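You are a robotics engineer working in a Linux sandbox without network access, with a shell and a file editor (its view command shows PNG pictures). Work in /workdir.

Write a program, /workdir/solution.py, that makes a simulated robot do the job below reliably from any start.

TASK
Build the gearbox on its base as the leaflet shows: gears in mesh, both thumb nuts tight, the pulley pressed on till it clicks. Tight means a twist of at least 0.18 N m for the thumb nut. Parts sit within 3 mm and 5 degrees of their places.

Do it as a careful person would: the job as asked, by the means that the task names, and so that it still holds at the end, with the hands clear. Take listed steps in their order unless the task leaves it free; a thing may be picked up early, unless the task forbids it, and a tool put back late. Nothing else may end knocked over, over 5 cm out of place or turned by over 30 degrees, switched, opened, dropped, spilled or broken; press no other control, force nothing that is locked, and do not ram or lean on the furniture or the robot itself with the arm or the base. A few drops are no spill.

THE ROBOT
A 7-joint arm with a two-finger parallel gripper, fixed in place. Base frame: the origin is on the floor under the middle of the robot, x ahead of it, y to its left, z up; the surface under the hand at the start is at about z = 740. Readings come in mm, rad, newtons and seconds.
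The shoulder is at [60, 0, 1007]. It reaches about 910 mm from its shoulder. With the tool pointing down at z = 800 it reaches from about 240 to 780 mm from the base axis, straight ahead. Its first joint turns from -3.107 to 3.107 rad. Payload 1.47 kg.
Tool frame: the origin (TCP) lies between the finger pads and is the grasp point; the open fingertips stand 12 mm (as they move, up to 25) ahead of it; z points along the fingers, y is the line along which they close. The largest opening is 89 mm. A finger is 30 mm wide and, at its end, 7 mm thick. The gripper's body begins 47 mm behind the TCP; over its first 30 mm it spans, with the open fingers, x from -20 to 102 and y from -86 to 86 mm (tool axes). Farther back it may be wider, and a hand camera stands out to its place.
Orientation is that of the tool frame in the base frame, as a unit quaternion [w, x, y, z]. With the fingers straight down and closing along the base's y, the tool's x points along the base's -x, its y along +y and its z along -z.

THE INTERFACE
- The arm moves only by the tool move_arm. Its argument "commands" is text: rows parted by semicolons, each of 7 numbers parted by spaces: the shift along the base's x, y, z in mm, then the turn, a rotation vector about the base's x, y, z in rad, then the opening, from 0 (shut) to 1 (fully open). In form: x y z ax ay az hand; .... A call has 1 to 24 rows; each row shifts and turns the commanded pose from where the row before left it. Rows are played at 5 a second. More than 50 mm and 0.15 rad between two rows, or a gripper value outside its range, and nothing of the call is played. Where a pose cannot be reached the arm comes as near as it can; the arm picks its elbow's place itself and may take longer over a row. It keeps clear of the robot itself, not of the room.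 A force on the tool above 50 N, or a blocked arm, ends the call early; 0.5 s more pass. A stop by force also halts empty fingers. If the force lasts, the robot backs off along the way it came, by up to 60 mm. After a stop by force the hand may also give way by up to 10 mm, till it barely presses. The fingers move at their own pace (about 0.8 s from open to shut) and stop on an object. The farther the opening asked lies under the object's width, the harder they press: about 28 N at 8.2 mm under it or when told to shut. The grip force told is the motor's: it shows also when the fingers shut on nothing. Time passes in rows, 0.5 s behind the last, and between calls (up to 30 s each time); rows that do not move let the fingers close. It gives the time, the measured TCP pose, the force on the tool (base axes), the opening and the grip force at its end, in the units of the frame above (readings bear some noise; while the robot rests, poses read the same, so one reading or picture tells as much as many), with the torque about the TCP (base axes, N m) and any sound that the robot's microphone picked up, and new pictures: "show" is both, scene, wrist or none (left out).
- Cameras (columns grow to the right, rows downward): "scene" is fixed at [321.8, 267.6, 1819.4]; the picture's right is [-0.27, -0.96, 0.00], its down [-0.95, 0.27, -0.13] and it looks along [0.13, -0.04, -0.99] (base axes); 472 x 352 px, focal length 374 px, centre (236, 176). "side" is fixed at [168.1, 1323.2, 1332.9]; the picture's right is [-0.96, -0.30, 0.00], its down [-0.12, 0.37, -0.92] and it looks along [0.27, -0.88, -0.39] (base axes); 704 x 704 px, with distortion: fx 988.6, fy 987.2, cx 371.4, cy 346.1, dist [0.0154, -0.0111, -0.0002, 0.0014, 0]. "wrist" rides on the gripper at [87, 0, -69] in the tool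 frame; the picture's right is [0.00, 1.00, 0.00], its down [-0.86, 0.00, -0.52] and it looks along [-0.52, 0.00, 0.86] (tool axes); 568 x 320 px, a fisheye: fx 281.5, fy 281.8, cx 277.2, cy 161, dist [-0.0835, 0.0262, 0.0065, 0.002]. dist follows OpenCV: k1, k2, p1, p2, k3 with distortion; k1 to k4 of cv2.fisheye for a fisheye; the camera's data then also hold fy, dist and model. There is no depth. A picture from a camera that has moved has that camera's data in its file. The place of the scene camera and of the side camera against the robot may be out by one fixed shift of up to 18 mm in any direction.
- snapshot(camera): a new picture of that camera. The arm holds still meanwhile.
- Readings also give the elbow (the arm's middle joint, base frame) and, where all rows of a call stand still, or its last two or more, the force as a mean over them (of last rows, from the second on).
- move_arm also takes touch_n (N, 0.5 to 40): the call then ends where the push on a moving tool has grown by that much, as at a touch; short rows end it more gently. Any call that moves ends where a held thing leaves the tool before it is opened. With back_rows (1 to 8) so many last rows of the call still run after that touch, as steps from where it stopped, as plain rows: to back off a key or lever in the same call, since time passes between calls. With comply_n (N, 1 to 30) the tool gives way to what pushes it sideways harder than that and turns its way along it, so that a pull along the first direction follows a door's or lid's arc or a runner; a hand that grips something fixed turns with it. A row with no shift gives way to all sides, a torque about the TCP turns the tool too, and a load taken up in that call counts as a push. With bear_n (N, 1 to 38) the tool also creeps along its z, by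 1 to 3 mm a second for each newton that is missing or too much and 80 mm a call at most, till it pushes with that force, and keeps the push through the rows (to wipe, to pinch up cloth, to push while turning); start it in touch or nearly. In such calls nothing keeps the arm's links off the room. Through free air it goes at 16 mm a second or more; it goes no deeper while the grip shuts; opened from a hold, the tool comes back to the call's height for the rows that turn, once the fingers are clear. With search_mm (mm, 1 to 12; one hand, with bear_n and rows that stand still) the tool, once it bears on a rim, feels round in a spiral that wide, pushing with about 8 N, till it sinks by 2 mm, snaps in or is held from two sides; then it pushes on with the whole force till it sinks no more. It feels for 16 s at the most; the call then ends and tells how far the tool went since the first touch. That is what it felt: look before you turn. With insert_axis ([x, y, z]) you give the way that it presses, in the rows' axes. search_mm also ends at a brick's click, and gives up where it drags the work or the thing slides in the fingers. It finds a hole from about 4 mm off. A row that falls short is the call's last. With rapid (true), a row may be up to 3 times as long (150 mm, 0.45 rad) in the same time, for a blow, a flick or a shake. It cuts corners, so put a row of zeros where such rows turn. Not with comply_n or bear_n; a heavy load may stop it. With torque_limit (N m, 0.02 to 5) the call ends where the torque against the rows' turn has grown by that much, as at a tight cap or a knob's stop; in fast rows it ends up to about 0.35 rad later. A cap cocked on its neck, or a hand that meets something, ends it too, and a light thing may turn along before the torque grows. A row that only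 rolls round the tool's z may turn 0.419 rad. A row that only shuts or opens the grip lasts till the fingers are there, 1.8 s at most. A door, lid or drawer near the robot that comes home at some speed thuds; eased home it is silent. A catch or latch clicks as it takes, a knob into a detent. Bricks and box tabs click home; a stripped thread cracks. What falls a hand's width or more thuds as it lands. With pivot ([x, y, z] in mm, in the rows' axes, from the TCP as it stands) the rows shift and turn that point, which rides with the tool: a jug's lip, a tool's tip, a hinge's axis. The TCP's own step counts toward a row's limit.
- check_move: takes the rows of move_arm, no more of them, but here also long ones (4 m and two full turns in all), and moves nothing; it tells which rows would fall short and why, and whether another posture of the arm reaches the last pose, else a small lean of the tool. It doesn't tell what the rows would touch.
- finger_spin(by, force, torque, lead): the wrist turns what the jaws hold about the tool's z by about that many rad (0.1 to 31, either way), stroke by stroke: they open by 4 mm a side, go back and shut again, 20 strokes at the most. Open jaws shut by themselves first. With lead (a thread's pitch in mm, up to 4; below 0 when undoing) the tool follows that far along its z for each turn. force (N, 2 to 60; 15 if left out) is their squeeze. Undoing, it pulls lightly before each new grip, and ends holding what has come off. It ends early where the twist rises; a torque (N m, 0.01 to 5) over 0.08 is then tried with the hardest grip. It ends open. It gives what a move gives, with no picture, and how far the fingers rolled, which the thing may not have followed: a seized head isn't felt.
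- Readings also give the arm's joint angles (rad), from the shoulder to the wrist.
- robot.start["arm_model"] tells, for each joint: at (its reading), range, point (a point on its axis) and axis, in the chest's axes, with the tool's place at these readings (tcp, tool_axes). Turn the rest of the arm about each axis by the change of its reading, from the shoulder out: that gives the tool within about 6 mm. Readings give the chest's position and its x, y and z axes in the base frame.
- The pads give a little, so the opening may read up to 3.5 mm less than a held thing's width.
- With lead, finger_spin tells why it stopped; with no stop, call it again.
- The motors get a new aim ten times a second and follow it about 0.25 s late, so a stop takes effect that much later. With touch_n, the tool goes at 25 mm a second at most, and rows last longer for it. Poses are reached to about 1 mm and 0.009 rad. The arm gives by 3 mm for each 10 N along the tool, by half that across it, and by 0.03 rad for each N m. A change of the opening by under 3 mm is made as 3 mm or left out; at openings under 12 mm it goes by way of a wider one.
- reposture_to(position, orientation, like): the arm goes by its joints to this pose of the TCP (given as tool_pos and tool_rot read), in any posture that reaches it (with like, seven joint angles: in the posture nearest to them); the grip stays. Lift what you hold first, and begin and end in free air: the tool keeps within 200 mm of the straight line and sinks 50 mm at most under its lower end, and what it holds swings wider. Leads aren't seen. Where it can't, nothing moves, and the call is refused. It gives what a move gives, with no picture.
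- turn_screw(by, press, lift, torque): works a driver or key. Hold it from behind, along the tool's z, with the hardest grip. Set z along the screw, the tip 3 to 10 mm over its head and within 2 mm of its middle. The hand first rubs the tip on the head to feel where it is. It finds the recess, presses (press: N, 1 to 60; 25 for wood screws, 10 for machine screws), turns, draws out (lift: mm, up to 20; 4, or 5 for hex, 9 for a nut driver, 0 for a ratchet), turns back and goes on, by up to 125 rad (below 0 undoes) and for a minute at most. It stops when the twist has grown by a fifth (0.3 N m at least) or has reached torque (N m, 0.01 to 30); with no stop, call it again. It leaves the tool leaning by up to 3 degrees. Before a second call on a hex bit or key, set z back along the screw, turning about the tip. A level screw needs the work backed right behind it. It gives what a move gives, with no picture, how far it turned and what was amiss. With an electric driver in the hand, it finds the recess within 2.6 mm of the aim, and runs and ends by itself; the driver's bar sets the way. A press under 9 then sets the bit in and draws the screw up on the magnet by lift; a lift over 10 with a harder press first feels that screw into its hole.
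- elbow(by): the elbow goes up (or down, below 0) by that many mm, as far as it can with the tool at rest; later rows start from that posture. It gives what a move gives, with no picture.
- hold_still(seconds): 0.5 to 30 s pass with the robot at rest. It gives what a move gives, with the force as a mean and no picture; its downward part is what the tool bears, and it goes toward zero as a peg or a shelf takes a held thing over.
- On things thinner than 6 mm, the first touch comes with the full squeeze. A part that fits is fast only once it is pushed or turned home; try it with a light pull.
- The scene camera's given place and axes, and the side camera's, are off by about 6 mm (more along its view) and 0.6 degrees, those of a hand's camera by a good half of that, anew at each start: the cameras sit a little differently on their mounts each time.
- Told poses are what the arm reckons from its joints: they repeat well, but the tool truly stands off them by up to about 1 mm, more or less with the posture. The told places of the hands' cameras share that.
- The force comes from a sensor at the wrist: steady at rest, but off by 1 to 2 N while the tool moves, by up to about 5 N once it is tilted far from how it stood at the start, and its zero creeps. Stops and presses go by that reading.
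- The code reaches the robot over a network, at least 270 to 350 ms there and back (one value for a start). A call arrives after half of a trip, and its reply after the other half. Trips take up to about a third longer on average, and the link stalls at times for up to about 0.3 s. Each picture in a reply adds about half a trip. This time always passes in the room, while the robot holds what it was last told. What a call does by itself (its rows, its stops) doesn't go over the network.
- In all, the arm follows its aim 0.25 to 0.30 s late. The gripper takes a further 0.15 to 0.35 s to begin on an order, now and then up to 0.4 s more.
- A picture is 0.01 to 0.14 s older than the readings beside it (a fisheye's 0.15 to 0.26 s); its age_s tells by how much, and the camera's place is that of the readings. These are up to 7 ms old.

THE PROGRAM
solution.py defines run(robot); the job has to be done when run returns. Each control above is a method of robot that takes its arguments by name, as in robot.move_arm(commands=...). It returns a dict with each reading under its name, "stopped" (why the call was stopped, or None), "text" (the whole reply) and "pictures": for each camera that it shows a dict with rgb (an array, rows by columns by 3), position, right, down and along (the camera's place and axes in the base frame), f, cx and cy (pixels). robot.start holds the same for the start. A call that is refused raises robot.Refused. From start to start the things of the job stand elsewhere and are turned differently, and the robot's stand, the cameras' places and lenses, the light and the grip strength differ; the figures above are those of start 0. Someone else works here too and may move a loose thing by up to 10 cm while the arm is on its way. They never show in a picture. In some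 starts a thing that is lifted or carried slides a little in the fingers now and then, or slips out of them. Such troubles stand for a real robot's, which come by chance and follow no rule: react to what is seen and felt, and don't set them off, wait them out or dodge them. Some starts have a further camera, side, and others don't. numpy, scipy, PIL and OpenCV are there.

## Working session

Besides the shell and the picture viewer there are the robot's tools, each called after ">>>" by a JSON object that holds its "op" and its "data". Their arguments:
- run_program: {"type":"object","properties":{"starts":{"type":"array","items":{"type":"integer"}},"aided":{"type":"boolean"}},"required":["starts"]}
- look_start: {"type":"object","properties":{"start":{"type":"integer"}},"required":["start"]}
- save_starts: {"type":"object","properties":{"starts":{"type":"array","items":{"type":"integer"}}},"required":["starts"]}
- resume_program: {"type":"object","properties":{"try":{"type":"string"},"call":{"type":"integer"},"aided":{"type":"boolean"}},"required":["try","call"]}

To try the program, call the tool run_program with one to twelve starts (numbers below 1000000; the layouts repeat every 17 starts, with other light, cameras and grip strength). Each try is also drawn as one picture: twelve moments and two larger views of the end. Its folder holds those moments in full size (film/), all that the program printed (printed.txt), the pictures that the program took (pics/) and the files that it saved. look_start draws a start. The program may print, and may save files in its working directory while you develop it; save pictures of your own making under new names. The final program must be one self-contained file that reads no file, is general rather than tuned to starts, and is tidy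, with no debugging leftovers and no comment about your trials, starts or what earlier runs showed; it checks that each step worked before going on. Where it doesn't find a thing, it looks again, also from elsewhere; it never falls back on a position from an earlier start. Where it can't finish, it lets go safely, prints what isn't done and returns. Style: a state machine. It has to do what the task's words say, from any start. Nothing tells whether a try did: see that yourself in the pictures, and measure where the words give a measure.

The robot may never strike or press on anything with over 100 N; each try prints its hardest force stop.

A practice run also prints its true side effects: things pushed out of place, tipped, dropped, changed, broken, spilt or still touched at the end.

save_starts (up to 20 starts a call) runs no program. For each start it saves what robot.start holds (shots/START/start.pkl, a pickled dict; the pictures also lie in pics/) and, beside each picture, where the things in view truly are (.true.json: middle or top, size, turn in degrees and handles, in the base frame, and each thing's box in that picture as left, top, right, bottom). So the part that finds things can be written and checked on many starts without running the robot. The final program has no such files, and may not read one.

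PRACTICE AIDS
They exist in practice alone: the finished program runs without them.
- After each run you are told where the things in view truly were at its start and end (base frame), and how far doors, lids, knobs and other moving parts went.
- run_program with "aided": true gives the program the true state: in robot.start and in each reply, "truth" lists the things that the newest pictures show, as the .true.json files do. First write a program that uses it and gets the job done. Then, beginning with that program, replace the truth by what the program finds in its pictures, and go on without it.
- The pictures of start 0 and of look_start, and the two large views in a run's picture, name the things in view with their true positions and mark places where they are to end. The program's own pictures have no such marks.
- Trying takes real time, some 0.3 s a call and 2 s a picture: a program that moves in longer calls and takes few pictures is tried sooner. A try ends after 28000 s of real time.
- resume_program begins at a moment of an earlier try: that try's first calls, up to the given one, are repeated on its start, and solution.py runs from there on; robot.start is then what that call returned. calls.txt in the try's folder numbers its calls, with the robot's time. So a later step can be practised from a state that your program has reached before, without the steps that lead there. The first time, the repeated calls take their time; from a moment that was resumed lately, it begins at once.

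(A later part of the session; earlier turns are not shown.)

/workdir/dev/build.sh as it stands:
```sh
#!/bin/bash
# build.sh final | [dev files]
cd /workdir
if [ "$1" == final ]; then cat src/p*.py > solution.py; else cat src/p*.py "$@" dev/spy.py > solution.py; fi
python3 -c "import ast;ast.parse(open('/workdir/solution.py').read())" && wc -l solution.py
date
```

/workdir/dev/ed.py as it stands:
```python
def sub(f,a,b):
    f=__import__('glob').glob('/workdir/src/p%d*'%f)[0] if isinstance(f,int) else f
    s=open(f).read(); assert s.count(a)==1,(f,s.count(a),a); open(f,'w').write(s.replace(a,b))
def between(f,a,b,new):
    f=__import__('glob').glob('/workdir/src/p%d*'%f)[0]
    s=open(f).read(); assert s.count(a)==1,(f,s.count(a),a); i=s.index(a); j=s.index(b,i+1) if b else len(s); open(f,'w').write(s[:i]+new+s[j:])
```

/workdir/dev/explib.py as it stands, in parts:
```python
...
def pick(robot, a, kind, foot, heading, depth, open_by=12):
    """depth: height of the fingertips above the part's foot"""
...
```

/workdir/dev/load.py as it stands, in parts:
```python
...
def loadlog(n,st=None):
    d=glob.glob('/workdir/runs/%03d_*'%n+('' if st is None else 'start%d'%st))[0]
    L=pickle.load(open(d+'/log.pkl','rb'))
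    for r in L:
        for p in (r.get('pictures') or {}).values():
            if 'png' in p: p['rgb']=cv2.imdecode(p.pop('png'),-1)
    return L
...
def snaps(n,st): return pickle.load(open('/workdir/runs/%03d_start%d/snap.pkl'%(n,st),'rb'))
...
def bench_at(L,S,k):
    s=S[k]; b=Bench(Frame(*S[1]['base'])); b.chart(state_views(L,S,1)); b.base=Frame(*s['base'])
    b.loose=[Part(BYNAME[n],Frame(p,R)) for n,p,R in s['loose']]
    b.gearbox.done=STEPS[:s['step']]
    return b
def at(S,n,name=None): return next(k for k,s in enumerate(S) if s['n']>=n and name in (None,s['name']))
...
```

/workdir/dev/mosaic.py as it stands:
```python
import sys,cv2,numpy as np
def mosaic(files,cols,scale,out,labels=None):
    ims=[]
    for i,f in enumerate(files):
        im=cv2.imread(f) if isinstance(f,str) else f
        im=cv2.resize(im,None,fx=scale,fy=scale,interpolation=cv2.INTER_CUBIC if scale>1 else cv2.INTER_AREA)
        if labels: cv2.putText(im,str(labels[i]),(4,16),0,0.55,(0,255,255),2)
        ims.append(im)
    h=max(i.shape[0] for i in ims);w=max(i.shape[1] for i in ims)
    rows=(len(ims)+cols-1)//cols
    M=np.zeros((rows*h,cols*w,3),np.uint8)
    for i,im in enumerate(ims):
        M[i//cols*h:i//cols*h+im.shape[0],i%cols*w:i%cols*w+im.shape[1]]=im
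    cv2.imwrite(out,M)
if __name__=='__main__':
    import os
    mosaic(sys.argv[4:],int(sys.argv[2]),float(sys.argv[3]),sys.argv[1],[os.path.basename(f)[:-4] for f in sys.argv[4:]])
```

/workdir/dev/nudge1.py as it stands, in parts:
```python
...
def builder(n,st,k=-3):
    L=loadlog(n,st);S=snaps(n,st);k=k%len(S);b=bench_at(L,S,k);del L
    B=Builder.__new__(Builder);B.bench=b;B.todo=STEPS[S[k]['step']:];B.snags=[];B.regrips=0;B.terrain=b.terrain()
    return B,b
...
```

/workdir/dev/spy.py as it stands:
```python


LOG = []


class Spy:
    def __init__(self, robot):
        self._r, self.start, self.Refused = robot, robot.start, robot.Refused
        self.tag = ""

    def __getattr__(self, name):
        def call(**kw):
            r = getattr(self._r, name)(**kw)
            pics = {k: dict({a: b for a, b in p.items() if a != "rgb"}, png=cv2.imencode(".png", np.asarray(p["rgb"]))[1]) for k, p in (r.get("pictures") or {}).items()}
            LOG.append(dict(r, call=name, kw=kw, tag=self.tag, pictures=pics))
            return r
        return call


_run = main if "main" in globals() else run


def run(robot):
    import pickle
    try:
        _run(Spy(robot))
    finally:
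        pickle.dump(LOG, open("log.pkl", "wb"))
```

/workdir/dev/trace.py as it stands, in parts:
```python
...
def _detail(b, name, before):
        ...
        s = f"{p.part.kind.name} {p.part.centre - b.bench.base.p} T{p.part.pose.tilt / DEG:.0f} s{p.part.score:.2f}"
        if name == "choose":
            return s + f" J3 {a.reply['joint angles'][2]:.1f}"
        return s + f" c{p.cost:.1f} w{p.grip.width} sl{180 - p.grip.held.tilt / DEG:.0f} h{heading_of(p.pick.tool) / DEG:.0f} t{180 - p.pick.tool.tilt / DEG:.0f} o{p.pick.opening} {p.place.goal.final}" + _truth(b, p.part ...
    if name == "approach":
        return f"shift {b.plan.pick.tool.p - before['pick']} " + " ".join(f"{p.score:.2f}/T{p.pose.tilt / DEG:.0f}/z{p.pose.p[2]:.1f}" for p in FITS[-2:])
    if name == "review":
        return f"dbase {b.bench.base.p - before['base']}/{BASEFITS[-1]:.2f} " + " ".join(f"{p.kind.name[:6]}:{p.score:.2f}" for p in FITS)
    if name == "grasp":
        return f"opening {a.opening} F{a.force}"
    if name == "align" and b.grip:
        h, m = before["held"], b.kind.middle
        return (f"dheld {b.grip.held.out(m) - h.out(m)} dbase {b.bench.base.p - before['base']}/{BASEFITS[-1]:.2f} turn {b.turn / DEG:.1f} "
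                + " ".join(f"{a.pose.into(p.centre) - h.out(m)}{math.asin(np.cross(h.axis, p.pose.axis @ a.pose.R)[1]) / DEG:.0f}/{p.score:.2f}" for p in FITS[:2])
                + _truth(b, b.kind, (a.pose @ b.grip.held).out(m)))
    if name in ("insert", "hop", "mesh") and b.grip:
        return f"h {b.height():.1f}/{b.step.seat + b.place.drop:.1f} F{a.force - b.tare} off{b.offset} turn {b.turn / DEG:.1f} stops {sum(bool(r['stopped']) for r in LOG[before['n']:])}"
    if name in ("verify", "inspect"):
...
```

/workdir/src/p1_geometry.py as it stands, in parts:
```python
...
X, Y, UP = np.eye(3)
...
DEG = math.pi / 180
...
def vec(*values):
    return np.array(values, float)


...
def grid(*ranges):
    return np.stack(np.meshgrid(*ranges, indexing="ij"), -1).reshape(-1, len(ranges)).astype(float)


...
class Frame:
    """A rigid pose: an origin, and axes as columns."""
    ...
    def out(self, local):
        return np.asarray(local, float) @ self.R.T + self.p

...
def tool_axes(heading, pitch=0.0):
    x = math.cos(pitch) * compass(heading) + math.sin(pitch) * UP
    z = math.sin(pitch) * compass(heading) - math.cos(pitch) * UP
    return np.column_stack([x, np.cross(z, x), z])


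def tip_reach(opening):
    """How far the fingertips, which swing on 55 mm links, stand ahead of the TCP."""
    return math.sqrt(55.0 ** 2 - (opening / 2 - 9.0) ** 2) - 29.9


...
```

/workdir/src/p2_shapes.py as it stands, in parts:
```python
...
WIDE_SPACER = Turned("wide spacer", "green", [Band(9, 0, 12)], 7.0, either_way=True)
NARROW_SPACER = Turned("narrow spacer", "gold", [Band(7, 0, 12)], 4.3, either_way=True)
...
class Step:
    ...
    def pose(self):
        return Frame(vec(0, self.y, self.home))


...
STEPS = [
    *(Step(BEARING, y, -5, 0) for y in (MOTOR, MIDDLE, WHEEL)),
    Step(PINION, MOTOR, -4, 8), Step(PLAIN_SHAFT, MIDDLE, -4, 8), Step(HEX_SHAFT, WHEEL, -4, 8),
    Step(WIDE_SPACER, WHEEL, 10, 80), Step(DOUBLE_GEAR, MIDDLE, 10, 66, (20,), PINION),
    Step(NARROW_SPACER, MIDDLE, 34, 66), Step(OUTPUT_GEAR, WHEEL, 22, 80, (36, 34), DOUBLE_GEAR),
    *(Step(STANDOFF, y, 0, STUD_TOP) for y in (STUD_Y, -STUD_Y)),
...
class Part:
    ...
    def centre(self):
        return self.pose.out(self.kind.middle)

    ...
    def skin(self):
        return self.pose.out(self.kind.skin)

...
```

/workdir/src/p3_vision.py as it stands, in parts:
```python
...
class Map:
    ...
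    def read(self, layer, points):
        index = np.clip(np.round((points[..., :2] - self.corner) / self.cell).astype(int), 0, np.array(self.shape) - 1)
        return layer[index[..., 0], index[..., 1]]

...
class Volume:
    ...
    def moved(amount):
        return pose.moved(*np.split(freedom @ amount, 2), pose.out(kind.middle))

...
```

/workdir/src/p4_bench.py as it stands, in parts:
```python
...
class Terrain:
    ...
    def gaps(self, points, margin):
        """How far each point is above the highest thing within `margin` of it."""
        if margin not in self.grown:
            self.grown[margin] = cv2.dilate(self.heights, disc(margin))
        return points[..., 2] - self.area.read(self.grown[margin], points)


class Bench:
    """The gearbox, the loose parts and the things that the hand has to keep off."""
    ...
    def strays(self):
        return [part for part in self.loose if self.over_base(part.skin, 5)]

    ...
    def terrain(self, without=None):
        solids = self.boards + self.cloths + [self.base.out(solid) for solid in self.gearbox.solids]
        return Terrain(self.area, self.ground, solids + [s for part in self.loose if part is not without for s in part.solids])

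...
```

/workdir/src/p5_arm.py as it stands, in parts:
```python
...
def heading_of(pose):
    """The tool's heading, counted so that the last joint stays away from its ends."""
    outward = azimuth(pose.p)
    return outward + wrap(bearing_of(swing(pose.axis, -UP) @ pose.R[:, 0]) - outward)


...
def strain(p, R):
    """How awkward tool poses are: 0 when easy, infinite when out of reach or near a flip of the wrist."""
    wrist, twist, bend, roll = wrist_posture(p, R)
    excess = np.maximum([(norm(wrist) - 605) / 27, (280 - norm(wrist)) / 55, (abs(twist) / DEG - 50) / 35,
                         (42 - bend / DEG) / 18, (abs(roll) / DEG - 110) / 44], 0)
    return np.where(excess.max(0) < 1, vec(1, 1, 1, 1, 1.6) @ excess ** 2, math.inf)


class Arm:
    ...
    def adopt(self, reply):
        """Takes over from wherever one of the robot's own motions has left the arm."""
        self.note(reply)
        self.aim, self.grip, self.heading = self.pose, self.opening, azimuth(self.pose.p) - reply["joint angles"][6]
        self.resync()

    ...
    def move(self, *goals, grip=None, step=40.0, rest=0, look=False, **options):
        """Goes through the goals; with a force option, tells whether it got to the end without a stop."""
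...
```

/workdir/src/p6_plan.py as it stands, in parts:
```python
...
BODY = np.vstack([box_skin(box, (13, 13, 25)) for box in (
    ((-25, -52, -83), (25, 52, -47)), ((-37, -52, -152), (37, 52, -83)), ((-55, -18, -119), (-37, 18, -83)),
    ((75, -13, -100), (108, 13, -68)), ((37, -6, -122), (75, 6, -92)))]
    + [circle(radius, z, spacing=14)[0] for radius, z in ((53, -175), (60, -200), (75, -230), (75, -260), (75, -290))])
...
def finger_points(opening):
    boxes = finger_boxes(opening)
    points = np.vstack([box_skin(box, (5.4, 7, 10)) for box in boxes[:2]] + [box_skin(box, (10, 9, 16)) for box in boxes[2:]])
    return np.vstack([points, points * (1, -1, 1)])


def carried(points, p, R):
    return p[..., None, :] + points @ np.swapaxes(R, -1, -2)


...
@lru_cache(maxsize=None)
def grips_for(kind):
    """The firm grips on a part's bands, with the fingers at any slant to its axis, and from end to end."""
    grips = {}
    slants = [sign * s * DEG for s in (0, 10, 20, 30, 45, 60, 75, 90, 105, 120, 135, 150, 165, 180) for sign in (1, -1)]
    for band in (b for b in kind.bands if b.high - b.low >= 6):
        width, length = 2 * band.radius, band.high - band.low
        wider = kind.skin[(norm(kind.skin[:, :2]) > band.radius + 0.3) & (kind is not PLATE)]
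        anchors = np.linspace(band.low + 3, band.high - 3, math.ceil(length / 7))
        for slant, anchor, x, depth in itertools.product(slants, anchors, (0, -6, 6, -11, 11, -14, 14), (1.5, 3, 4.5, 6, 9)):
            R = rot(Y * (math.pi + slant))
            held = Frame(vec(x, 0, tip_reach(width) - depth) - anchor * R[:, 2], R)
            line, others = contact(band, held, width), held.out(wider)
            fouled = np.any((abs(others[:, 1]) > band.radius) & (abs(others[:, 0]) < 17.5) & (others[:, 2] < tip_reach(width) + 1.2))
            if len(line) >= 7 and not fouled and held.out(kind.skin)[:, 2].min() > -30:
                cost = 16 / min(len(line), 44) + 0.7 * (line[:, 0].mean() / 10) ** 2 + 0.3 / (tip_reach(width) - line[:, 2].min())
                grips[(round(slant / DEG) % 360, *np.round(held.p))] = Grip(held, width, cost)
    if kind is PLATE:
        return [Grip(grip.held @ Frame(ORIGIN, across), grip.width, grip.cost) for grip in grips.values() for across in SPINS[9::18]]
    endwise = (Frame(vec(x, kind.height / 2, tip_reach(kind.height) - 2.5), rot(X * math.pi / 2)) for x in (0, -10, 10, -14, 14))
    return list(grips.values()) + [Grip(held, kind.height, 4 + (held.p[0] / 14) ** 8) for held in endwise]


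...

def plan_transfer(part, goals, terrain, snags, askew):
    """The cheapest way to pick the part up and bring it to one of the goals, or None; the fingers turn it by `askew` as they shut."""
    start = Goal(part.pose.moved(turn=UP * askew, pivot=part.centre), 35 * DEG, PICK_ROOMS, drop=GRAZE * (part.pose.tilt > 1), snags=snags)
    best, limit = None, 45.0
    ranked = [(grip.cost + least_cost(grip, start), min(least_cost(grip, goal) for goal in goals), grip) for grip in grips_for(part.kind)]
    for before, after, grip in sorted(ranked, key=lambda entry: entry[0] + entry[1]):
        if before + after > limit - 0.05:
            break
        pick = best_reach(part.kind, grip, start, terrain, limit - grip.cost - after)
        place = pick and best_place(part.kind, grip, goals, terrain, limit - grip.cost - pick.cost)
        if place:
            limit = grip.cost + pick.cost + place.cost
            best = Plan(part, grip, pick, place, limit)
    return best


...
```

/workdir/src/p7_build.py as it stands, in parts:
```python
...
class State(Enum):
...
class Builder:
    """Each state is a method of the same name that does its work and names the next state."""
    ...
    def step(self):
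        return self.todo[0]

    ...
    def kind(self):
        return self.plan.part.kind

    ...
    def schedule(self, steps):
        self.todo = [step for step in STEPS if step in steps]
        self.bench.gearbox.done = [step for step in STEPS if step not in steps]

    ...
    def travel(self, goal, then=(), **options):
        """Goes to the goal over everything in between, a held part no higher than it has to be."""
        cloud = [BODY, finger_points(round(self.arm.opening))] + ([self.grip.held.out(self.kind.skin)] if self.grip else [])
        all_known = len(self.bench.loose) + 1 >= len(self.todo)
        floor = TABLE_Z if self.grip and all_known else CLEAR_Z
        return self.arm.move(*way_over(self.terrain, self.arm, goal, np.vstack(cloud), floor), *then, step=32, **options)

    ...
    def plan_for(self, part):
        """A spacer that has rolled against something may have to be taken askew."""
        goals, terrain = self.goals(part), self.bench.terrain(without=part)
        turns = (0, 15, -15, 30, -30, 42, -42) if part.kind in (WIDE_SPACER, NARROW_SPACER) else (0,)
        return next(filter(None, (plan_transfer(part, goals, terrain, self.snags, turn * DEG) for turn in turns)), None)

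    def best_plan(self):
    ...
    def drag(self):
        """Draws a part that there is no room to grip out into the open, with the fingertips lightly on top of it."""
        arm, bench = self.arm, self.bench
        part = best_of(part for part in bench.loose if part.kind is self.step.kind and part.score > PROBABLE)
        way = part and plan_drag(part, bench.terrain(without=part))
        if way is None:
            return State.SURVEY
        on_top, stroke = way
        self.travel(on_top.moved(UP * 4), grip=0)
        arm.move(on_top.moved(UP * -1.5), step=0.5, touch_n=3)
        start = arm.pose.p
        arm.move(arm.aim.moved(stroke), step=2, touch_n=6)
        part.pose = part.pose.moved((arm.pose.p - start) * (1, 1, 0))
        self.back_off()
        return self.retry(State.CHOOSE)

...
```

```bash
cd /workdir && export OMP_NUM_THREADS=1 OPENBLAS_NUM_THREADS=1 && cat > dev/mkresume.py <<'E'
# mkresume.py run start call height_error steps -> dev/resume.pkl
from load import *
n,st,call=map(int,sys.argv[1:4])
L=loadlog(n,st);S=snaps(n,st);k=at(S,call,'choose');b=bench_at(L,S,k);s=S[k];print(s['n'],s['step'])
pickle.dump(dict(s,ground=b.ground,boards=b.boards,hints=b.hints,cloths=b.cloths,leaflet=(b.leaflet.p,b.leaflet.R),he=float(sys.argv[4]),steps=int(sys.argv[5])),open('/workdir/dev/resume.pkl','wb'))
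E
cat > dev/resume.py <<'E'


def _restore(b):
    import pickle
    s = pickle.load(open("/workdir/dev/resume.pkl", "rb"))
    kinds = {step.kind.name: step.kind for step in STEPS}
    b.arm.mount, b.arm.height_error, b.wood = Frame(*s["mount"]), s["he"], s["wood"]
    b.arm.adopt(b.arm.reply)
    n = b.bench = Bench(Frame(*s["base"]))
    n.ground, n.boards, n.hints, n.cloths, n.leaflet = s["ground"], s["boards"], s["hints"], s["cloths"], Frame(*s["leaflet"])
    n.loose = [Part(kinds[k], Frame(p, R), 0.7) for k, p, R in s["loose"]]
    b.schedule(STEPS[s["step"]:])
    b.surveys, b.disturbed = 1, True
    adv = Builder.advance
    Builder.advance = lambda b: (adv(b), State.FINISH)[len(STEPS) - len(b.todo) >= s["step"] + s["steps"]]
    return State.CHOOSE


Builder.calibrate = _restore
E
cd dev && python3 mkresume.py 35 247 242 0.3 1 && cd .. && python3 - <<'E'
s=open('/workdir/dev/trace.py').read()
s=s.replace('''    if name == "grasp":
''','''    if name == "drag":
        return " ".join(f"{vec(*r['tool_pos']) - b.bench.base.p}F{vec(*r['contact_force'])}{bool(r['stopped'])}" for r in LOG[before["n"]:])
    if name == "grasp":
''')
open('/workdir/dev/trace.py','w').write(s)
E
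dev/build.sh dev/trace.py dev/resume.py
```

```text
242 8
2347 solution.py
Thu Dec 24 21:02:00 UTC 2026
```

>>> {"op": "resume_program", "data": {"try": "035_start247", "call": 242, "aided": true}}

```text
start 247: the program ran to its end; ended at 1008 s after 47 calls; force stops 0; side effects: none; picture: runs/036_start247/film.png
truly, at the start (base frame, mm): flange bearing middle [473.0, 397.0, 746.0], turned -160.0 degrees; flange bearing middle [413.0, 251.0, 757.0], turned 152.0 degrees; flange bearing middle [407.0, 353.0, 757.0], turned 94.0 degrees; flange bearing middle [470.0, 266.0, 757.0], turned -89.0 degrees; flange bearing middle [596.0, 380.0, 749.0], turned -89.0 degrees; flange bearing middle [475.0, 171.0, 757.0], turned 165.0 degrees; pinion shaft middle [529.0, 374.0, 779.0], turned 97.0 degrees; plain shaft middle [594.0, 268.0, 787.0], turned -89.0 degrees; hex shaft middle [595.0, 208.0, 794.0], turned -89.0 degrees; double gear middle [430.0, -182.0, 763.0], turned -90.0 degrees; wide spacer middle [438.0, -328.0, 757.0], turned -86.0 degrees; output gear middle [576.0, -371.0, 752.0], turned -175.0 degrees; narrow spacer middle [592.0, -272.0, 757.0], turned -21.0 degrees; long standoff middle [578.0, -135.0, 775.0], turned 160.0 degrees; long standoff middle [592.0, -206.0, 775.0], turned -90.0 degrees; bearing plate middle [520.0, -230.0, 764.0], turned -90.0 degrees
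truly, at the end (base frame, mm): flange bearing middle [535.0, 59.0, 764.0], turned 179.0 degrees; flange bearing middle [413.0, 251.0, 757.0], turned 152.0 degrees; flange bearing middle [478.0, 24.0, 752.0], turned 84.0 degrees; flange bearing middle [535.0, 20.0, 764.0], turned -87.0 degrees; flange bearing middle [596.0, 380.0, 749.0], turned -89.0 degrees; flange bearing middle [535.0, -20.0, 767.0], turned 167.0 degrees; pinion shaft middle [535.0, 59.0, 797.0], turned 100.0 degrees; plain shaft middle [535.0, 21.0, 793.0], turned -86.0 degrees; hex shaft middle [536.0, -28.0, 802.0], turned -128.0 degrees; double gear middle [535.0, 21.0, 784.0], turned 18.0 degrees; wide spacer middle [536.0, -23.0, 781.0], turned -65.0 degrees; output gear middle [576.0, -371.0, 752.0], turned -175.0 degrees; narrow spacer middle [545.0, -42.0, 768.0], turned 116.0 degrees; long standoff middle [578.0, -135.0, 775.0], turned 160.0 degrees; long standoff middle [592.0, -206.0, 775.0], turned -90.0 degrees; bearing plate middle [520.0, -230.0, 764.0], turned -90.0 degrees
Not done: narrow spacer not fitted, output gear not fitted, long standoff not fitted, long standoff not fitted, bearing plate not fitted, flange bearing not fitted, flange bearing not fitted, flange bearing not fitted, thumb nut not fitted, thumb nut not fitted, pulley not fitted.
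```

```bash
cd /workdir/dev && export OMP_NUM_THREADS=1 OPENBLAS_NUM_THREADS=1 && cut -c1-700 ../runs/036_start247/trace.txt; python3 - <<'E'
from load import *
L=loadlog(36,247)
for i,r in enumerate(L[:16]):
    print(i,r['call'],r['tag'],r['tool_pos'],r['contact_force'],r['opening'],r['stopped'],r.get('heard'),len(r['kw'].get('commands','').split(';')),[(t['name'],t['centre'],t['tilt']) for t in r.get('truth') or [] if t['name'] in('hex shaft','narrow spacer')])
E
```

```text
  753 #0    8 choose     ->DRAG   cpu45
  759 #2    8 drag       ->CHOOSE [ 27.5 -68.8  37.9]F[ 0.1 -0.2  0.1]False [ 27.2 -68.6  34.4]F[-0.3 -0.1  0.7]True [ 38.  -72.7  34.5]F[-0.1 -0.3 -0.1]False [ 38.  -72.1 113.1]F[-0.4 -0.1 -0.2]False [ 38.6 -72.5 113. ]F[-0.1 -0.5  0.1]False  
  804 #7    8 choose     ->REVIEW narrow spacer [ 20.3 -66.4   6. ] T0 s0.70 J3 0.5  
  804 #7    8 review     ->MEASUR dbase [0.2 0.3 0. ]/0.81   
  810 #9    8 measure    ->CHOOSE narrow spacer [ 20.2 -66.7   6. ] T0 s0.70 c3.1 w14 sl0 h-20 t0 o20.0 True |true [-10.1   4.4   0. ] T0  cpu28
  816 #11   8 choose     ->DRAG narrow spacer [ 20.2 -66.7   6. ] T0 s0.70 J3 0.5  cpu50
  816 #11   8 drag       ->SURVEY   
  816 #11   8 survey     ->CHOOSE missing [] flange be:0.70T16 flange be:0.70T154 narrow sp:0.43  cpu5
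  896 #28   8 choose     ->DRAG narrow spacer [ 20.2 -66.7   6. ] T0 s0.70 J3 0.1  cpu52
  896 #28   8 drag       ->SURVEY   
  896 #28   8 survey     ->CHOOSE missing [] flange be:0.70T16 flange be:0.70T154 narrow sp:0.43  cpu5
  975 #45   8 choose     ->DRAG narrow spacer [ 20.2 -66.7   6. ] T0 s0.70 J3 0.4  cpu55
  975 #45   8 drag       ->SURVEY   
  975 #45   8 survey     ->FINISH missing [] flange be:0.70T16 flange be:0.70T154 narrow sp:0.43  
  975 #45   8 finish     ->END   
END 47 calls [] 11 left
0 move_arm 8 choose [469.6, 49.9, 960.7] [-0.3, -0.2, -0.8] 88.7 None None 16 [('hex shaft', [535.0, -18.0, 800.0], 0), ('narrow spacer', [544.0, -42.0, 768.0], 0)]
1 elbow 8 choose [469.7, 49.7, 960.3] [-0.4, 0.1, -0.7] 88.7 None None 1 [('hex shaft', [535.0, -18.0, 800.0], 0), ('narrow spacer', [544.0, -42.0, 768.0], 0)]
2 move_arm 8 drag [np.float64(562.3), np.float64(-48.8), np.float64(799.6)] [0.1, -0.2, 0.1] 0.0 None None 13 [('hex shaft', [536.0, -28.0, 802.0], 14), ('narrow spacer', [544.0, -42.0, 768.0], 0)]
3 move_arm 8 drag [np.float64(562.0), np.float64(-48.6), np.float64(796.1)] [-0.3, -0.1, 0.7] 0.0 stopped in row 12: the force on the tool changed by as much as was asked; the commanded pose now lies on the row's line, as far along as the tool got None 12 [('hex shaft', [536.0, -28.0, 802.0], 13), ('narrow spacer', [544.0, -42.0, 768.0], 0)]
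4 move_arm 8 drag [np.float64(572.8), np.float64(-52.7), np.float64(796.2)] [-0.1, -0.3, -0.1] 0.0 None None 6 [('hex shaft', [536.0, -28.0, 802.0], 13), ('narrow spacer', [545.0, -42.0, 768.0], 0)]
5 move_arm 8 drag [np.float64(572.8), np.float64(-52.1), np.float64(874.8000000000001)] [-0.4, -0.1, -0.2] 0.0 None None 6 [('hex shaft', [536.0, -28.0, 802.0], 13), ('narrow spacer', [545.0, -42.0, 768.0], 0)]
6 move_arm 8 drag [np.float64(573.4), np.float64(-52.5), np.float64(874.7)] [-0.1, -0.5, 0.1] 88.7 None None 1 [('hex shaft', [536.0, -28.0, 802.0], 13), ('narrow spacer', [545.0, -42.0, 768.0], 0)]
7 move_arm 8 review [np.float64(484.8), np.float64(64.3), np.float64(880.1)] [0.1, 0.0, -0.2] 88.7 None None 12 [('hex shaft', [536.0, -28.0, 802.0], 13), ('narrow spacer', [545.0, -42.0, 768.0], 0)]
8 move_arm 8 review [np.float64(509.0), np.float64(63.7), np.float64(880.1)] [-0.2, 0.0, 0.1] 88.7 None None 5 [('hex shaft', [536.0, -28.0, 802.0], 13), ('narrow spacer', [545.0, -42.0, 768.0], 0)]
9 move_arm 8 measure [np.float64(545.3), np.float64(-37.7), np.float64(880.0)] [0.0, 0.0, -0.1] 88.7 None None 8 [('hex shaft', [536.0, -28.0, 802.0], 13), ('narrow spacer', [545.0, -42.0, 768.0], 0)]
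10 move_arm 8 measure [np.float64(490.7), np.float64(33.5), np.float64(880.2)] [0.3, -0.1, 0.0] 88.7 None None 7 [('hex shaft', [536.0, -28.0, 802.0], 13), ('narrow spacer', [545.0, -42.0, 768.0], 0)]
11 move_arm 8 survey [np.float64(420.2), np.float64(-394.6), np.float64(880.2)] [-0.1, -0.1, -0.7] 88.7 None None 22 [('hex shaft', [536.0, -28.0, 802.0], 13), ('narrow spacer', [545.0, -42.0, 768.0], 0)]
12 move_arm 8 survey [np.float64(420.8), np.float64(-294.8), np.float64(880.5)] [-0.7, -0.1, -0.5] 88.7 None None 8 [('hex shaft', [536.0, -28.0, 802.0], 13), ('narrow spacer', [545.0, -42.0, 768.0], 0)]
13 move_arm 8 survey [np.float64(434.4), np.float64(-200.3), np.float64(880.2)] [-0.6, -0.4, -0.7] 88.7 None None 8 [('hex shaft', [536.0, -28.0, 802.0], 13), ('narrow spacer', [545.0, -42.0, 768.0], 0)]
14 move_arm 8 survey [np.float64(450.2), np.float64(-102.5), np.float64(880.3000000000001)] [-0.7, -0.2, -0.4] 88.7 None None 8 [('hex shaft', [536.0, -28.0, 802.0], 13), ('narrow spacer', [545.0, -42.0, 768.0], 0)]
15 move_arm 8 survey [np.float64(450.1), np.float64(-2.8), np.float64(880.5)] [-0.6, -0.1, -0.4] 88.7 None None 8 [('hex shaft', [536.0, -28.0, 802.0], 13), ('narrow spacer', [545.0, -42.0, 768.0], 0)]
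```

```bash
cd /workdir/dev && export OMP_NUM_THREADS=1 OPENBLAS_NUM_THREADS=1 && cat > e44.py <<'E'
from ed import *
sub(7, '''        cloud = [BODY, finger_points(round(self.arm.opening))] + ([self.grip.held.out(self.kind.skin)] if self.grip else [])
''', '''        openings = set(map(round, np.linspace(self.arm.opening, options.get("grip", self.arm.opening), 3)))
        cloud = [BODY, *map(finger_points, openings)] + ([self.grip.held.out(self.kind.skin)] if self.grip else [])
''')
sub(7, '''        start = arm.pose.p
        arm.move(arm.aim.moved(stroke), step=2, touch_n=6)
        part.pose = part.pose.moved((arm.pose.p - start) * (1, 1, 0))
''', '''        pressed = arm.aim.moved(UP * -1.2)
        arm.move(pressed, pressed, pressed.moved(stroke), step=2, touch_n=10)
        part.pose = part.pose.moved((arm.pose.p - pressed.p) * (1, 1, 0))
''')
E
python3 e44.py && cd .. && dev/build.sh dev/trace.py dev/resume.py
```

```text
2348 solution.py
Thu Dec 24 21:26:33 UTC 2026
```

>>> {"op": "resume_program", "data": {"try": "035_start247", "call": 242, "aided": true}}

```text
start 247: the program ran to its end; ended at 1227 s after 78 calls; force stops 0; side effects: none; picture: runs/037_start247/film.png
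truly, at the start (base frame, mm): flange bearing middle [473.0, 397.0, 746.0], turned -160.0 degrees; flange bearing middle [413.0, 251.0, 757.0], turned 152.0 degrees; flange bearing middle [407.0, 353.0, 757.0], turned 94.0 degrees; flange bearing middle [470.0, 266.0, 757.0], turned -89.0 degrees; flange bearing middle [596.0, 380.0, 749.0], turned -89.0 degrees; flange bearing middle [475.0, 171.0, 757.0], turned 165.0 degrees; pinion shaft middle [529.0, 374.0, 779.0], turned 97.0 degrees; plain shaft middle [594.0, 268.0, 787.0], turned -89.0 degrees; hex shaft middle [595.0, 208.0, 794.0], turned -89.0 degrees; double gear middle [430.0, -182.0, 763.0], turned -90.0 degrees; wide spacer middle [438.0, -328.0, 757.0], turned -86.0 degrees; output gear middle [576.0, -371.0, 752.0], turned -175.0 degrees; narrow spacer middle [592.0, -272.0, 757.0], turned -21.0 degrees; long standoff middle [578.0, -135.0, 775.0], turned 160.0 degrees; long standoff middle [592.0, -206.0, 775.0], turned -90.0 degrees; bearing plate middle [520.0, -230.0, 764.0], turned -90.0 degrees
truly, at the end (base frame, mm): flange bearing middle [535.0, 59.0, 764.0], turned 179.0 degrees; flange bearing middle [413.0, 251.0, 757.0], turned 152.0 degrees; flange bearing middle [419.0, 56.0, 746.0], turned -123.0 degrees; flange bearing middle [535.0, 20.0, 764.0], turned -87.0 degrees; flange bearing middle [596.0, 380.0, 749.0], turned -89.0 degrees; flange bearing middle [535.0, -18.0, 764.0], turned 166.0 degrees; pinion shaft middle [535.0, 59.0, 797.0], turned 100.0 degrees; plain shaft middle [535.0, 20.0, 793.0], turned -86.0 degrees; hex shaft middle [535.0, -18.0, 800.0], turned -129.0 degrees; double gear middle [536.0, 20.0, 784.0], turned 16.0 degrees; wide spacer middle [535.0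, -18.0, 778.0], turned -66.0 degrees; output gear middle [576.0, -371.0, 752.0], turned -175.0 degrees; narrow spacer middle [545.0, -42.0, 768.0], turned 116.0 degrees; long standoff middle [578.0, -135.0, 775.0], turned 160.0 degrees; long standoff middle [592.0, -206.0, 775.0], turned -90.0 degrees; bearing plate middle [520.0, -230.0, 764.0], turned -90.0 degrees
Not done: narrow spacer not fitted, output gear not fitted, long standoff not fitted, long standoff not fitted, bearing plate not fitted, flange bearing not fitted, flange bearing not fitted, flange bearing not fitted, thumb nut not fitted, thumb nut not fitted, pulley not fitted.
```

```bash
cd /workdir && cut -c1-400 runs/037_start247/trace.txt
```

```text
  753 #0    8 choose     ->DRAG   cpu51
  759 #2    8 drag       ->CHOOSE [ 27.7 -68.8  37.6]F[-0.1  0.   0.1]False [ 27.5 -68.4  34.4]F[-0.2 -0.1  0.9]True [ 38.5 -73.1  33.4]F[-0.2 -0.1 -0.2]False [ 38.7 -72.6 113.1]F[-0.3 -0.3 -0.2]False [ 38.8 -72.8 113.1]F[-0.3 -0.3 -0.1]False  
  804 #7    8 choose     ->REVIEW narrow spacer [ 20.5 -67.    6. ] T0 s0.70 J3 0.5  
  804 #7    8 review     ->MEASUR dbase [0.2 0.3 0. ]/0.82   
  811 #9    8 measure    ->CHOOSE narrow spacer [ 20.3 -67.3   6. ] T0 s0.70 c2.3 w14 sl0 h-20 t0 o24.0 True |true [-11.3   5.    0. ] T0  cpu26
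  816 #11   8 choose     ->REVIEW flange bearing [-56.4   3.6 -11.5] T154 s0.70 J3 0.5  cpu28
  816 #11   8 review     ->MEASUR dbase [-0.3  0.1  0. ]/0.87   
  851 #13   8 measure    ->APPROA flange bearing [-56.4   3.4 -10.4] T152 s0.64 c26.6 w28 sl135 h23 t24 o38.0 False |true [-0.2  0.2  0.4] T154  cpu7
  862 #16   8 approach   ->GRASP shift [-0.2 -0.2  0.2] 0.61/T152/z757.5 0.61/T152/z757.5  
  874 #17   8 grasp      ->CARRY opening 27.9 F[0.5 0.  0.5]  
  881 #20   8 carry      ->SET_DO   
  886 #21   8 set_down   ->CHOOSE   
  895 #25   8 choose     ->DRAG flange bearing [-56.4   3.4 -10.4] T152 s0.64 J3 0.7  cpu52
  895 #25   8 drag       ->CHOOSE [ 26.5 -68.6  65.1]F[ 0.3 -0.3  0.3]False [ 26.  -68.7  38.8]F[-0.4 -0.2  0.4]False [ 26.2 -68.9  34.7]F[-0.1 -0.2  0.7]True [ 37.5 -72.8  33.6]F[-0.2 -0.2 -0.2]False [ 37.5 -73.5 112.4]F[-0.3  0.1 -0.4]False [ 37.7 -73.5 112.2]F[-0.1  0.1 -0.2]False  
  942 #31   8 choose     ->REVIEW narrow spacer [ 20.4 -66.4   6. ] T0 s0.78 J3 0.5  
  942 #31   8 review     ->MEASUR dbase [-0.1 -0.1  0. ]/0.87   
  949 #33   8 measure    ->CHOOSE narrow spacer [ 20.4 -66.3   6. ] T0 s0.78 c2.3 w14 sl0 h-20 t0 o24.0 True |true [-11.   4.   0.] T0  cpu27
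  954 #35   8 choose     ->DRAG narrow spacer [ 20.4 -66.3   6. ] T0 s0.78 J3 0.4  cpu49
  954 #35   8 drag       ->CHOOSE [ 26.6 -68.   37.7]F[-0.1 -0.1 -0.2]False [ 26.3 -68.2  34.6]F[-0.1 -0.1  0.5]True [ 37.3 -72.6  33.6]F[-0.3 -0.3  0.1]False [ 37.3 -72.5 113.4]F[-0.3 -0.2 -0.2]False [ 37.4 -72.4 113.4]F[-0.2 -0.2 -0.3]False  
  998 #40   8 choose     ->REVIEW narrow spacer [ 20.3 -66.9   6. ] T0 s0.80 J3 0.5  
  998 #40   8 review     ->MEASUR dbase [0.3 0.1 0. ]/0.88   
 1004 #42   8 measure    ->CHOOSE narrow spacer [ 20.  -66.9   6. ] T0 s0.80 c2.3 w14 sl0 h-20 t0 o24.0 True |true [-9.9  4.6  0. ] T0  cpu26
 1010 #44   8 choose     ->DRAG narrow spacer [ 20.  -66.9   6. ] T0 s0.80 J3 0.5  cpu51
 1010 #44   8 drag       ->CHOOSE [ 27.5 -68.4  37.3]F[-0.3 -0.3 -0.2]False [ 27.5 -68.4  34.6]F[ 0.  -0.1  0.5]True [ 38.5 -72.3  33.2]F[-0.1 -0.3  0.1]False [ 38.2 -72.5 112.9]F[-0.1 -0.1 -0.3]False [ 38.3 -72.6 112.9]F[ 0.  -0.1 -0.2]False  
 1055 #49   8 choose     ->REVIEW narrow spacer [ 20.8 -66.3   6. ] T0 s0.77 J3 0.5  
 1055 #49   8 review     ->MEASUR dbase [ 0.1 -0.2  0. ]/0.89   
 1062 #51   8 measure    ->CHOOSE narrow spacer [ 20.8 -66.1   6. ] T0 s0.77 c2.3 w14 sl0 h-20 t0 o24.0 True |true [-11.7   4.    0. ] T0  cpu26
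 1067 #53   8 choose     ->DRAG narrow spacer [ 20.8 -66.1   6. ] T0 s0.77 J3 0.5  cpu52
 1067 #53   8 drag       ->CHOOSE [ 26.4 -67.4  37.8]F[-0.4 -0.4  0.1]False [ 26.4 -67.5  34.6]F[-0.3  0.   0.7]True [ 37.4 -72.1  33.1]F[-0.4 -0.1 -0.1]False [ 37.7 -72.1 113.7]F[-0.2 -0.2 -0.1]False [ 37.9 -72.3 113.4]F[-0.3 -0.1  0. ]False  
 1113 #58   8 choose     ->REVIEW narrow spacer [ 20.1 -66.5   6. ] T0 s0.80 J3 0.4  
 1113 #58   8 review     ->MEASUR dbase [ 0.  -0.1  0. ]/0.89   
 1119 #60   8 measure    ->CHOOSE narrow spacer [ 20.  -66.4   6. ] T0 s0.80 c2.3 w14 sl0 h-20 t0 o24.0 True |true [-11.    4.3   0. ] T0  cpu25
 1124 #62   8 choose     ->DRAG narrow spacer [ 20.  -66.4   6. ] T0 s0.80 J3 0.3  cpu48
 1124 #62   8 drag       ->CHOOSE [ 26.3 -68.3  37.9]F[ 0.  -0.2  0.5]False [ 26.2 -68.3  34.7]F[-0.4 -0.3  0.7]True [ 37.3 -72.1  33.2]F[-0.4 -0.2 -0.2]False [ 37.4 -72.1 113.1]F[-0.2 -0.4 -0.5]False [ 37.2 -72.3 113.3]F[ 0.1 -0.3 -0.1]False  
 1168 #67   8 choose     ->REVIEW narrow spacer [ 20.5 -65.6   6. ] T0 s0.78 J3 0.4  
 1168 #67   8 review     ->MEASUR dbase [-0.3  0.1  0. ]/0.87   
 1174 #69   8 measure    ->CHOOSE narrow spacer [ 20.7 -65.7   6. ] T0 s0.78 c2.3 w14 sl0 h-20 t0 o24.0 True |true [-11.4   3.5   0. ] T0  cpu24
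 1180 #71   8 choose     ->DRAG narrow spacer [ 20.7 -65.7   6. ] T0 s0.78 J3 0.4  cpu50
 1180 #71   8 drag       ->CHOOSE [ 26.7 -68.   38. ]F[-0.1 -0.5  0. ]False [ 26.8 -68.2  34.4]F[-0.4 -0.2  0.5]True [ 37.8 -72.2  33.4]F[-0.5 -0.4 -0.1]False [ 38.6 -72.3 113.3]F[-0.5 -0.4 -0.1]False [ 38.2 -72.1 112.9]F[-0.3 -0.2  0. ]False  
 1223 #76   8 choose     ->FINISH narrow spacer [ 20.4 -65.9   6. ] T0 s0.82 J3 0.4  
 1223 #76   8 finish     ->END   
END 78 calls [] 11 left
```

```bash
cd /workdir/dev && export OMP_NUM_THREADS=1 OPENBLAS_NUM_THREADS=1 && cat > nudge2.py <<'E'
from nudge1 import *
for st in (247,252):
    B,b=builder(35,st)
    part=b.strays[0];O=b.terrain(without=part);top=vec(*part.centre[:2],part.skin[:,2].max());w=round(2*part.kind.radius)
    for x in (11,13,14):
        G=grid(np.arange(0,360,5),(-40,-30,-25,-20,-15,-10,-5,0,5,10,15,20,25,30),(-x,x),(2.5,3.5))
        R=np.array([tool_axes(h*DEG,p*DEG) for h,p,_,_ in G])
        P=top-UP*G[:,3:]-R[:,:,2]*tip_reach(w)-R[:,:,0]*G[:,2:3]
        for play in (2,):
            F=finger_points(w+2*play)
            f=O.gaps(carried(F,P,R),1).min(-1)-1.2; bd=O.gaps(carried(BODY,P,R),8).min(-1)-4; bd2=O.gaps(carried(BODY,P,R),3).min(-1)-2; s=strain(P,R)
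            ok=(f>0)&(s<9)
            print(st,x,play,'fingers ok',ok.sum(),'body ok',(ok&(bd>0)).sum(),'tight',(ok&(bd2>0)).sum())
            for g,a,c in list(zip(G[ok&(bd>0)],f[ok&(bd>0)],s[ok&(bd>0)]))[:8]: print('   ',g,round(a,1),round(c,1))
E
python3 nudge2.py
```

```text
247 11 2 fingers ok 50 body ok 34 tight 44
    [55.  10.  11.   2.5] 1.1 0.4
    [55.  10.  11.   3.5] 0.1 0.4
    [55.  15.  11.   2.5] 1.3 0.5
    [55.  15.  11.   3.5] 0.3 0.5
    [60.  10.  11.   2.5] 1.1 0.3
    [60.  10.  11.   3.5] 0.1 0.3
    [60.  15.  11.   2.5] 1.3 0.3
    [60.  15.  11.   3.5] 0.3 0.3
247 13 2 fingers ok 62 body ok 30 tight 44
    [55.  10.  13.   2.5] 0.8 0.4
    [55.  15.  13.   2.5] 0.8 0.5
    [60.  10.  13.   2.5] 0.8 0.3
    [60.  15.  13.   2.5] 0.8 0.3
    [65.   5.  13.   2.5] 0.5 0.2
    [65.  10.  13.   2.5] 0.8 0.2
    [65.  15.  13.   2.5] 0.8 0.2
    [70.   5.  13.   2.5] 5.7 0.1
247 14 2 fingers ok 82 body ok 40 tight 60
    [  0.  -25.  -14.    2.5] 0.1 0.0
    [  0.  -20.  -14.    2.5] 0.9 0.0
    [  0.  -15.  -14.    2.5] 0.8 0.0
    [55.  10.  14.   2.5] 0.6 0.4
    [55.  15.  14.   2.5] 0.5 0.5
    [60.   5.  14.   2.5] 0.4 0.2
    [60.  10.  14.   2.5] 0.6 0.3
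    [60.  15.  14.   2.5] 0.5 0.3
252 11 2 fingers ok 50 body ok 24 tight 40
    [65.  10.  11.   2.5] 1.2 0.0
    [65.  10.  11.   3.5] 0.2 0.0
    [65.  15.  11.   2.5] 1.3 0.0
    [65.  15.  11.   3.5] 0.3 0.0
    [70.  10.  11.   2.5] 1.2 0.0
    [70.  10.  11.   3.5] 0.2 0.0
    [70.  15.  11.   2.5] 1.3 0.0
    [70.  15.  11.   3.5] 0.3 0.0
252 13 2 fingers ok 80 body ok 26 tight 60
    [55.  10.  13.   2.5] 0.9 0.1
    [55.  15.  13.   2.5] 0.8 0.1
    [60.  10.  13.   2.5] 0.9 0.0
    [60.  15.  13.   2.5] 0.8 0.1
    [65.  10.  13.   2.5] 0.9 0.0
    [65.  15.  13.   2.5] 0.8 0.0
    [70.  10.  13.   2.5] 0.9 0.0
    [70.  15.  13.   2.5] 0.8 0.0
252 14 2 fingers ok 103 body ok 45 tight 75
    [55.  10.  14.   2.5] 0.7 0.1
    [55.  15.  14.   2.5] 0.6 0.1
    [60.  10.  14.   2.5] 0.7 0.0
    [60.  15.  14.   2.5] 0.6 0.1
    [65.  10.  14.   2.5] 0.7 0.0
    [65.  15.  14.   2.5] 0.6 0.0
    [70.   5.  14.   2.5] 5.7 0.0
    [70.   5.  14.   3.5] 4.7 0.0
```

```bash
cd /workdir/dev && export OMP_NUM_THREADS=1 OPENBLAS_NUM_THREADS=1 && cp -r ../src ../bak/src_drag && cp ../bak/src_m/* ../src/ && cat > e45.py <<'E'
from ed import *
sub(7, '''        cloud = [BODY, finger_points(round(self.arm.opening))] + ([self.grip.held.out(self.kind.skin)] if self.grip else [])
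''', '''        openings = set(map(round, np.linspace(self.arm.opening, options.get("grip", self.arm.opening), 3)))
        cloud = [BODY, *map(finger_points, openings)] + ([self.grip.held.out(self.kind.skin)] if self.grip else [])
''')
sub(6, '''def grips_for(kind):
    """The firm grips on a part's bands, with the fingers at any slant to its axis, and from end to end."""
    grips = {}
''', '''def grips_for(kind, slight):
    """The firm grips on a part's bands, or the slight ones too, with the fingers at any slant to its axis, and from end to end."""
    grips, depths = {}, (0,) * slight + (1.5, 3, 4.5, 6, 9)
''')
sub(6, "(0, -6, 6, -11, 11, -14, 14), (1.5, 3, 4.5, 6, 9)):", "(0, -6, 6, -11, 11, -14, 14), depths):")
sub(6, "if len(line) >= 7 and", "if len(line) >= (5 if slight else 7) and")
sub(6, "def plan_transfer(part, goals, terrain, snags, askew):", "def plan_transfer(part, goals, terrain, snags, slight, askew):")
sub(6, "grip) for grip in grips_for(part.kind)]", "grip)\n              for grip in grips_for(part.kind, slight)]")
sub(7, '''        """A spacer that has rolled against something may have to be taken askew."""
        goals, terrain = self.goals(part), self.bench.terrain(without=part)
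        turns = (0, 15, -15, 30, -30, 42, -42) if part.kind in (WIDE_SPACER, NARROW_SPACER) else (0,)
        return next(filter(None, (plan_transfer(part, goals, terrain, self.snags, turn * DEG) for turn in turns)), None)
''', '''        """A hemmed-in part may have to be taken by its very edge, and a spacer that has rolled against something askew."""
        goals, terrain = self.goals(part), self.bench.terrain(without=part)
        rolled = part.kind in (WIDE_SPACER, NARROW_SPACER) and part.pose.tilt > 0.2
        ways = [(False, 0), (True, 0)] + [(True, turn * DEG) for turn in (15, -15, 30, -30, 42, -42) if rolled]
        return next(filter(None, (plan_transfer(part, goals, terrain, self.snags, *way) for way in ways)), None)
''')
E
python3 e45.py; cat > nudge3.py <<'E'
from nudge1 import *
st=int(sys.argv[1])
B,b=builder(35,st)
part=b.strays[0];k=part.kind
t=time.time();p=B.plan_for(part);print(k.name,p and np.round((p.cost,heading_of(p.pick.tool)/DEG,180-p.pick.tool.tilt/DEG,p.pick.opening,p.place.goal.final),1),p and p.grip.held.p,round(time.time()-t))
O=b.terrain(without=part);goals=B.goals(part)
for y in (-70,-64,-58,58,64,70):
    row=''
    for x in (-18,-12,-6,0,6,12,18):
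        q=Part(k,b.base@Frame(vec(x,y,0)))
        if O.gaps(q.skin,0).min()<-1: row+='   . ';continue
        p=plan_transfer(q,goals,O,[],False,0)
        if p: row+=f' {p.cost:3.0f} ';continue
        p=plan_transfer(q,goals,O,[],True,0)
        row+=f' {p.cost:3.0f}s' if p else '   X '
    print(y,row,flush=True)
E
(python3 nudge3.py 247 > /tmp/a.txt &  python3 nudge3.py 252 > /tmp/b.txt; wait; cat /tmp/a.txt /tmp/b.txt)
```

```text
narrow spacer [17.4 70.  10.  18.   1. ] [ 9.44  0.   33.93] 8
-70    3    7    .    .    .    8    3 
-64    3   17s   5    3    7    8    4 
-58    X    X    .    .    .    8s   4 
58    6    X    .    .    .    X    4 
64    3    X    6    2    6    X    3 
70    3    6    4    .    5    6    3 
wide spacer [ 6. 70. 10. 24.  1.] [ 9.44  0.   33.96] 7
-70    3    7    .    .    .    7    3 
-64    7    6s   4    3    4   15s   5 
-58    5    .    .    .    .    8s   4 
58    6    .    .    .    .    X    4 
64    4   15    4    3    4   15    4 
70    3    6    .    .    .    6    3 
```

```bash
cd /workdir; dev/build.sh dev/trace.py dev/resume.py
```

```text
2314 solution.py
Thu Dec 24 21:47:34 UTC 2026
```

>>> {"op": "resume_program", "data": {"try": "035_start247", "call": 242, "aided": true}}

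```text
start 247: the program ran to its end; ended at 818 s after 17 calls; force stops 0; side effects: none; picture: runs/038_start247/film.png
truly, at the start (base frame, mm): flange bearing middle [473.0, 397.0, 746.0], turned -160.0 degrees; flange bearing middle [413.0, 251.0, 757.0], turned 152.0 degrees; flange bearing middle [407.0, 353.0, 757.0], turned 94.0 degrees; flange bearing middle [470.0, 266.0, 757.0], turned -89.0 degrees; flange bearing middle [596.0, 380.0, 749.0], turned -89.0 degrees; flange bearing middle [475.0, 171.0, 757.0], turned 165.0 degrees; pinion shaft middle [529.0, 374.0, 779.0], turned 97.0 degrees; plain shaft middle [594.0, 268.0, 787.0], turned -89.0 degrees; hex shaft middle [595.0, 208.0, 794.0], turned -89.0 degrees; double gear middle [430.0, -182.0, 763.0], turned -90.0 degrees; wide spacer middle [438.0, -328.0, 757.0], turned -86.0 degrees; output gear middle [576.0, -371.0, 752.0], turned -175.0 degrees; narrow spacer middle [592.0, -272.0, 757.0], turned -21.0 degrees; long standoff middle [578.0, -135.0, 775.0], turned 160.0 degrees; long standoff middle [592.0, -206.0, 775.0], turned -90.0 degrees; bearing plate middle [520.0, -230.0, 764.0], turned -90.0 degrees
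truly, at the end (base frame, mm): flange bearing middle [535.0, 59.0, 764.0], turned 179.0 degrees; flange bearing middle [413.0, 251.0, 757.0], turned 152.0 degrees; flange bearing middle [478.0, 24.0, 752.0], turned 84.0 degrees; flange bearing middle [535.0, 20.0, 764.0], turned -87.0 degrees; flange bearing middle [596.0, 380.0, 749.0], turned -89.0 degrees; flange bearing middle [535.0, -18.0, 764.0], turned 166.0 degrees; pinion shaft middle [535.0, 59.0, 797.0], turned 100.0 degrees; plain shaft middle [535.0, 20.0, 793.0], turned -86.0 degrees; hex shaft middle [535.0, -18.0, 800.0], turned -129.0 degrees; double gear middle [535.0, 20.0, 784.0], turned 16.0 degrees; wide spacer middle [535.0, -18.0, 778.0], turned -66.0 degrees; output gear middle [576.0, -371.0, 752.0], turned -175.0 degrees; narrow spacer middle [535.0, 20.0, 802.0], turned 146.0 degrees; long standoff middle [578.0, -135.0, 775.0], turned 160.0 degrees; long standoff middle [592.0, -206.0, 775.0], turned -90.0 degrees; bearing plate middle [520.0, -230.0, 764.0], turned -90.0 degrees
Not done: output gear not fitted, long standoff not fitted, long standoff not fitted, bearing plate not fitted, flange bearing not fitted, flange bearing not fitted, flange bearing not fitted, thumb nut not fitted, thumb nut not fitted, pulley not fitted.
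```

```bash
cd /workdir && cut -c1-300 runs/038_start247/trace.txt
```

```text
  753 #0    8 choose     ->REVIEW narrow spacer [  9.5 -62.3   6. ] T0 s0.70 J3 0.5  cpu8
  759 #2    8 review     ->MEASUR dbase [-0.1  0.3  0. ]/0.86   
  773 #4    8 measure    ->APPROA narrow spacer [  9.6 -62.6   6. ] T0 s0.83 c8.5 w14 sl10 h60 t10 o18.0 True |true [-0.2  0.3  0. ] T0  cpu8
  782 #6    8 approach   ->GRASP shift [ 0. -0.  0.] 0.81/T1/z762.0 0.81/T0/z762.0  
  794 #7    8 grasp      ->CARRY opening 13.9 F[-0.7  0.  -0.2]  
  800 #10   8 carry      ->ALIGN   
  803 #11   8 align      ->INSERT dheld [0. 0. 0.] dbase [ 0.2 -0.4  0. ]/0.81 turn 0.0 [-0.1  0.   0.5]0/0.65 [-0.1  0.   0.5]0/0.65 |true [-0.3  0.7  0.5] T0  
  803 #11   8 insert     ->RELEAS h 33.7/34.0 F[-0.4 -0.2  1. ] off[0. 0. 0.] turn 0.0 stops 0  
  809 #12   8 release    ->VERIFY   
  815 #15   8 verify     ->ADVANC z -0.3 s0.49 views 0 |true [0.2 0.2 0. ] T0  
  815 #15   8 advance    ->CHOOSE   
  815 #15   9 finish     ->END   
END 17 calls [] 10 left
```

```bash
cd /workdir && python3 - <<'E'
import pickle
s=pickle.load(open('dev/resume.pkl','rb'))
s['step']=9; s['loose']=[l for l in s['loose'] if l[0]!='narrow spacer']; s['steps']=1
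pickle.dump(s,open('dev/resume.pkl','wb'))
E
```

```text
(no output)
```

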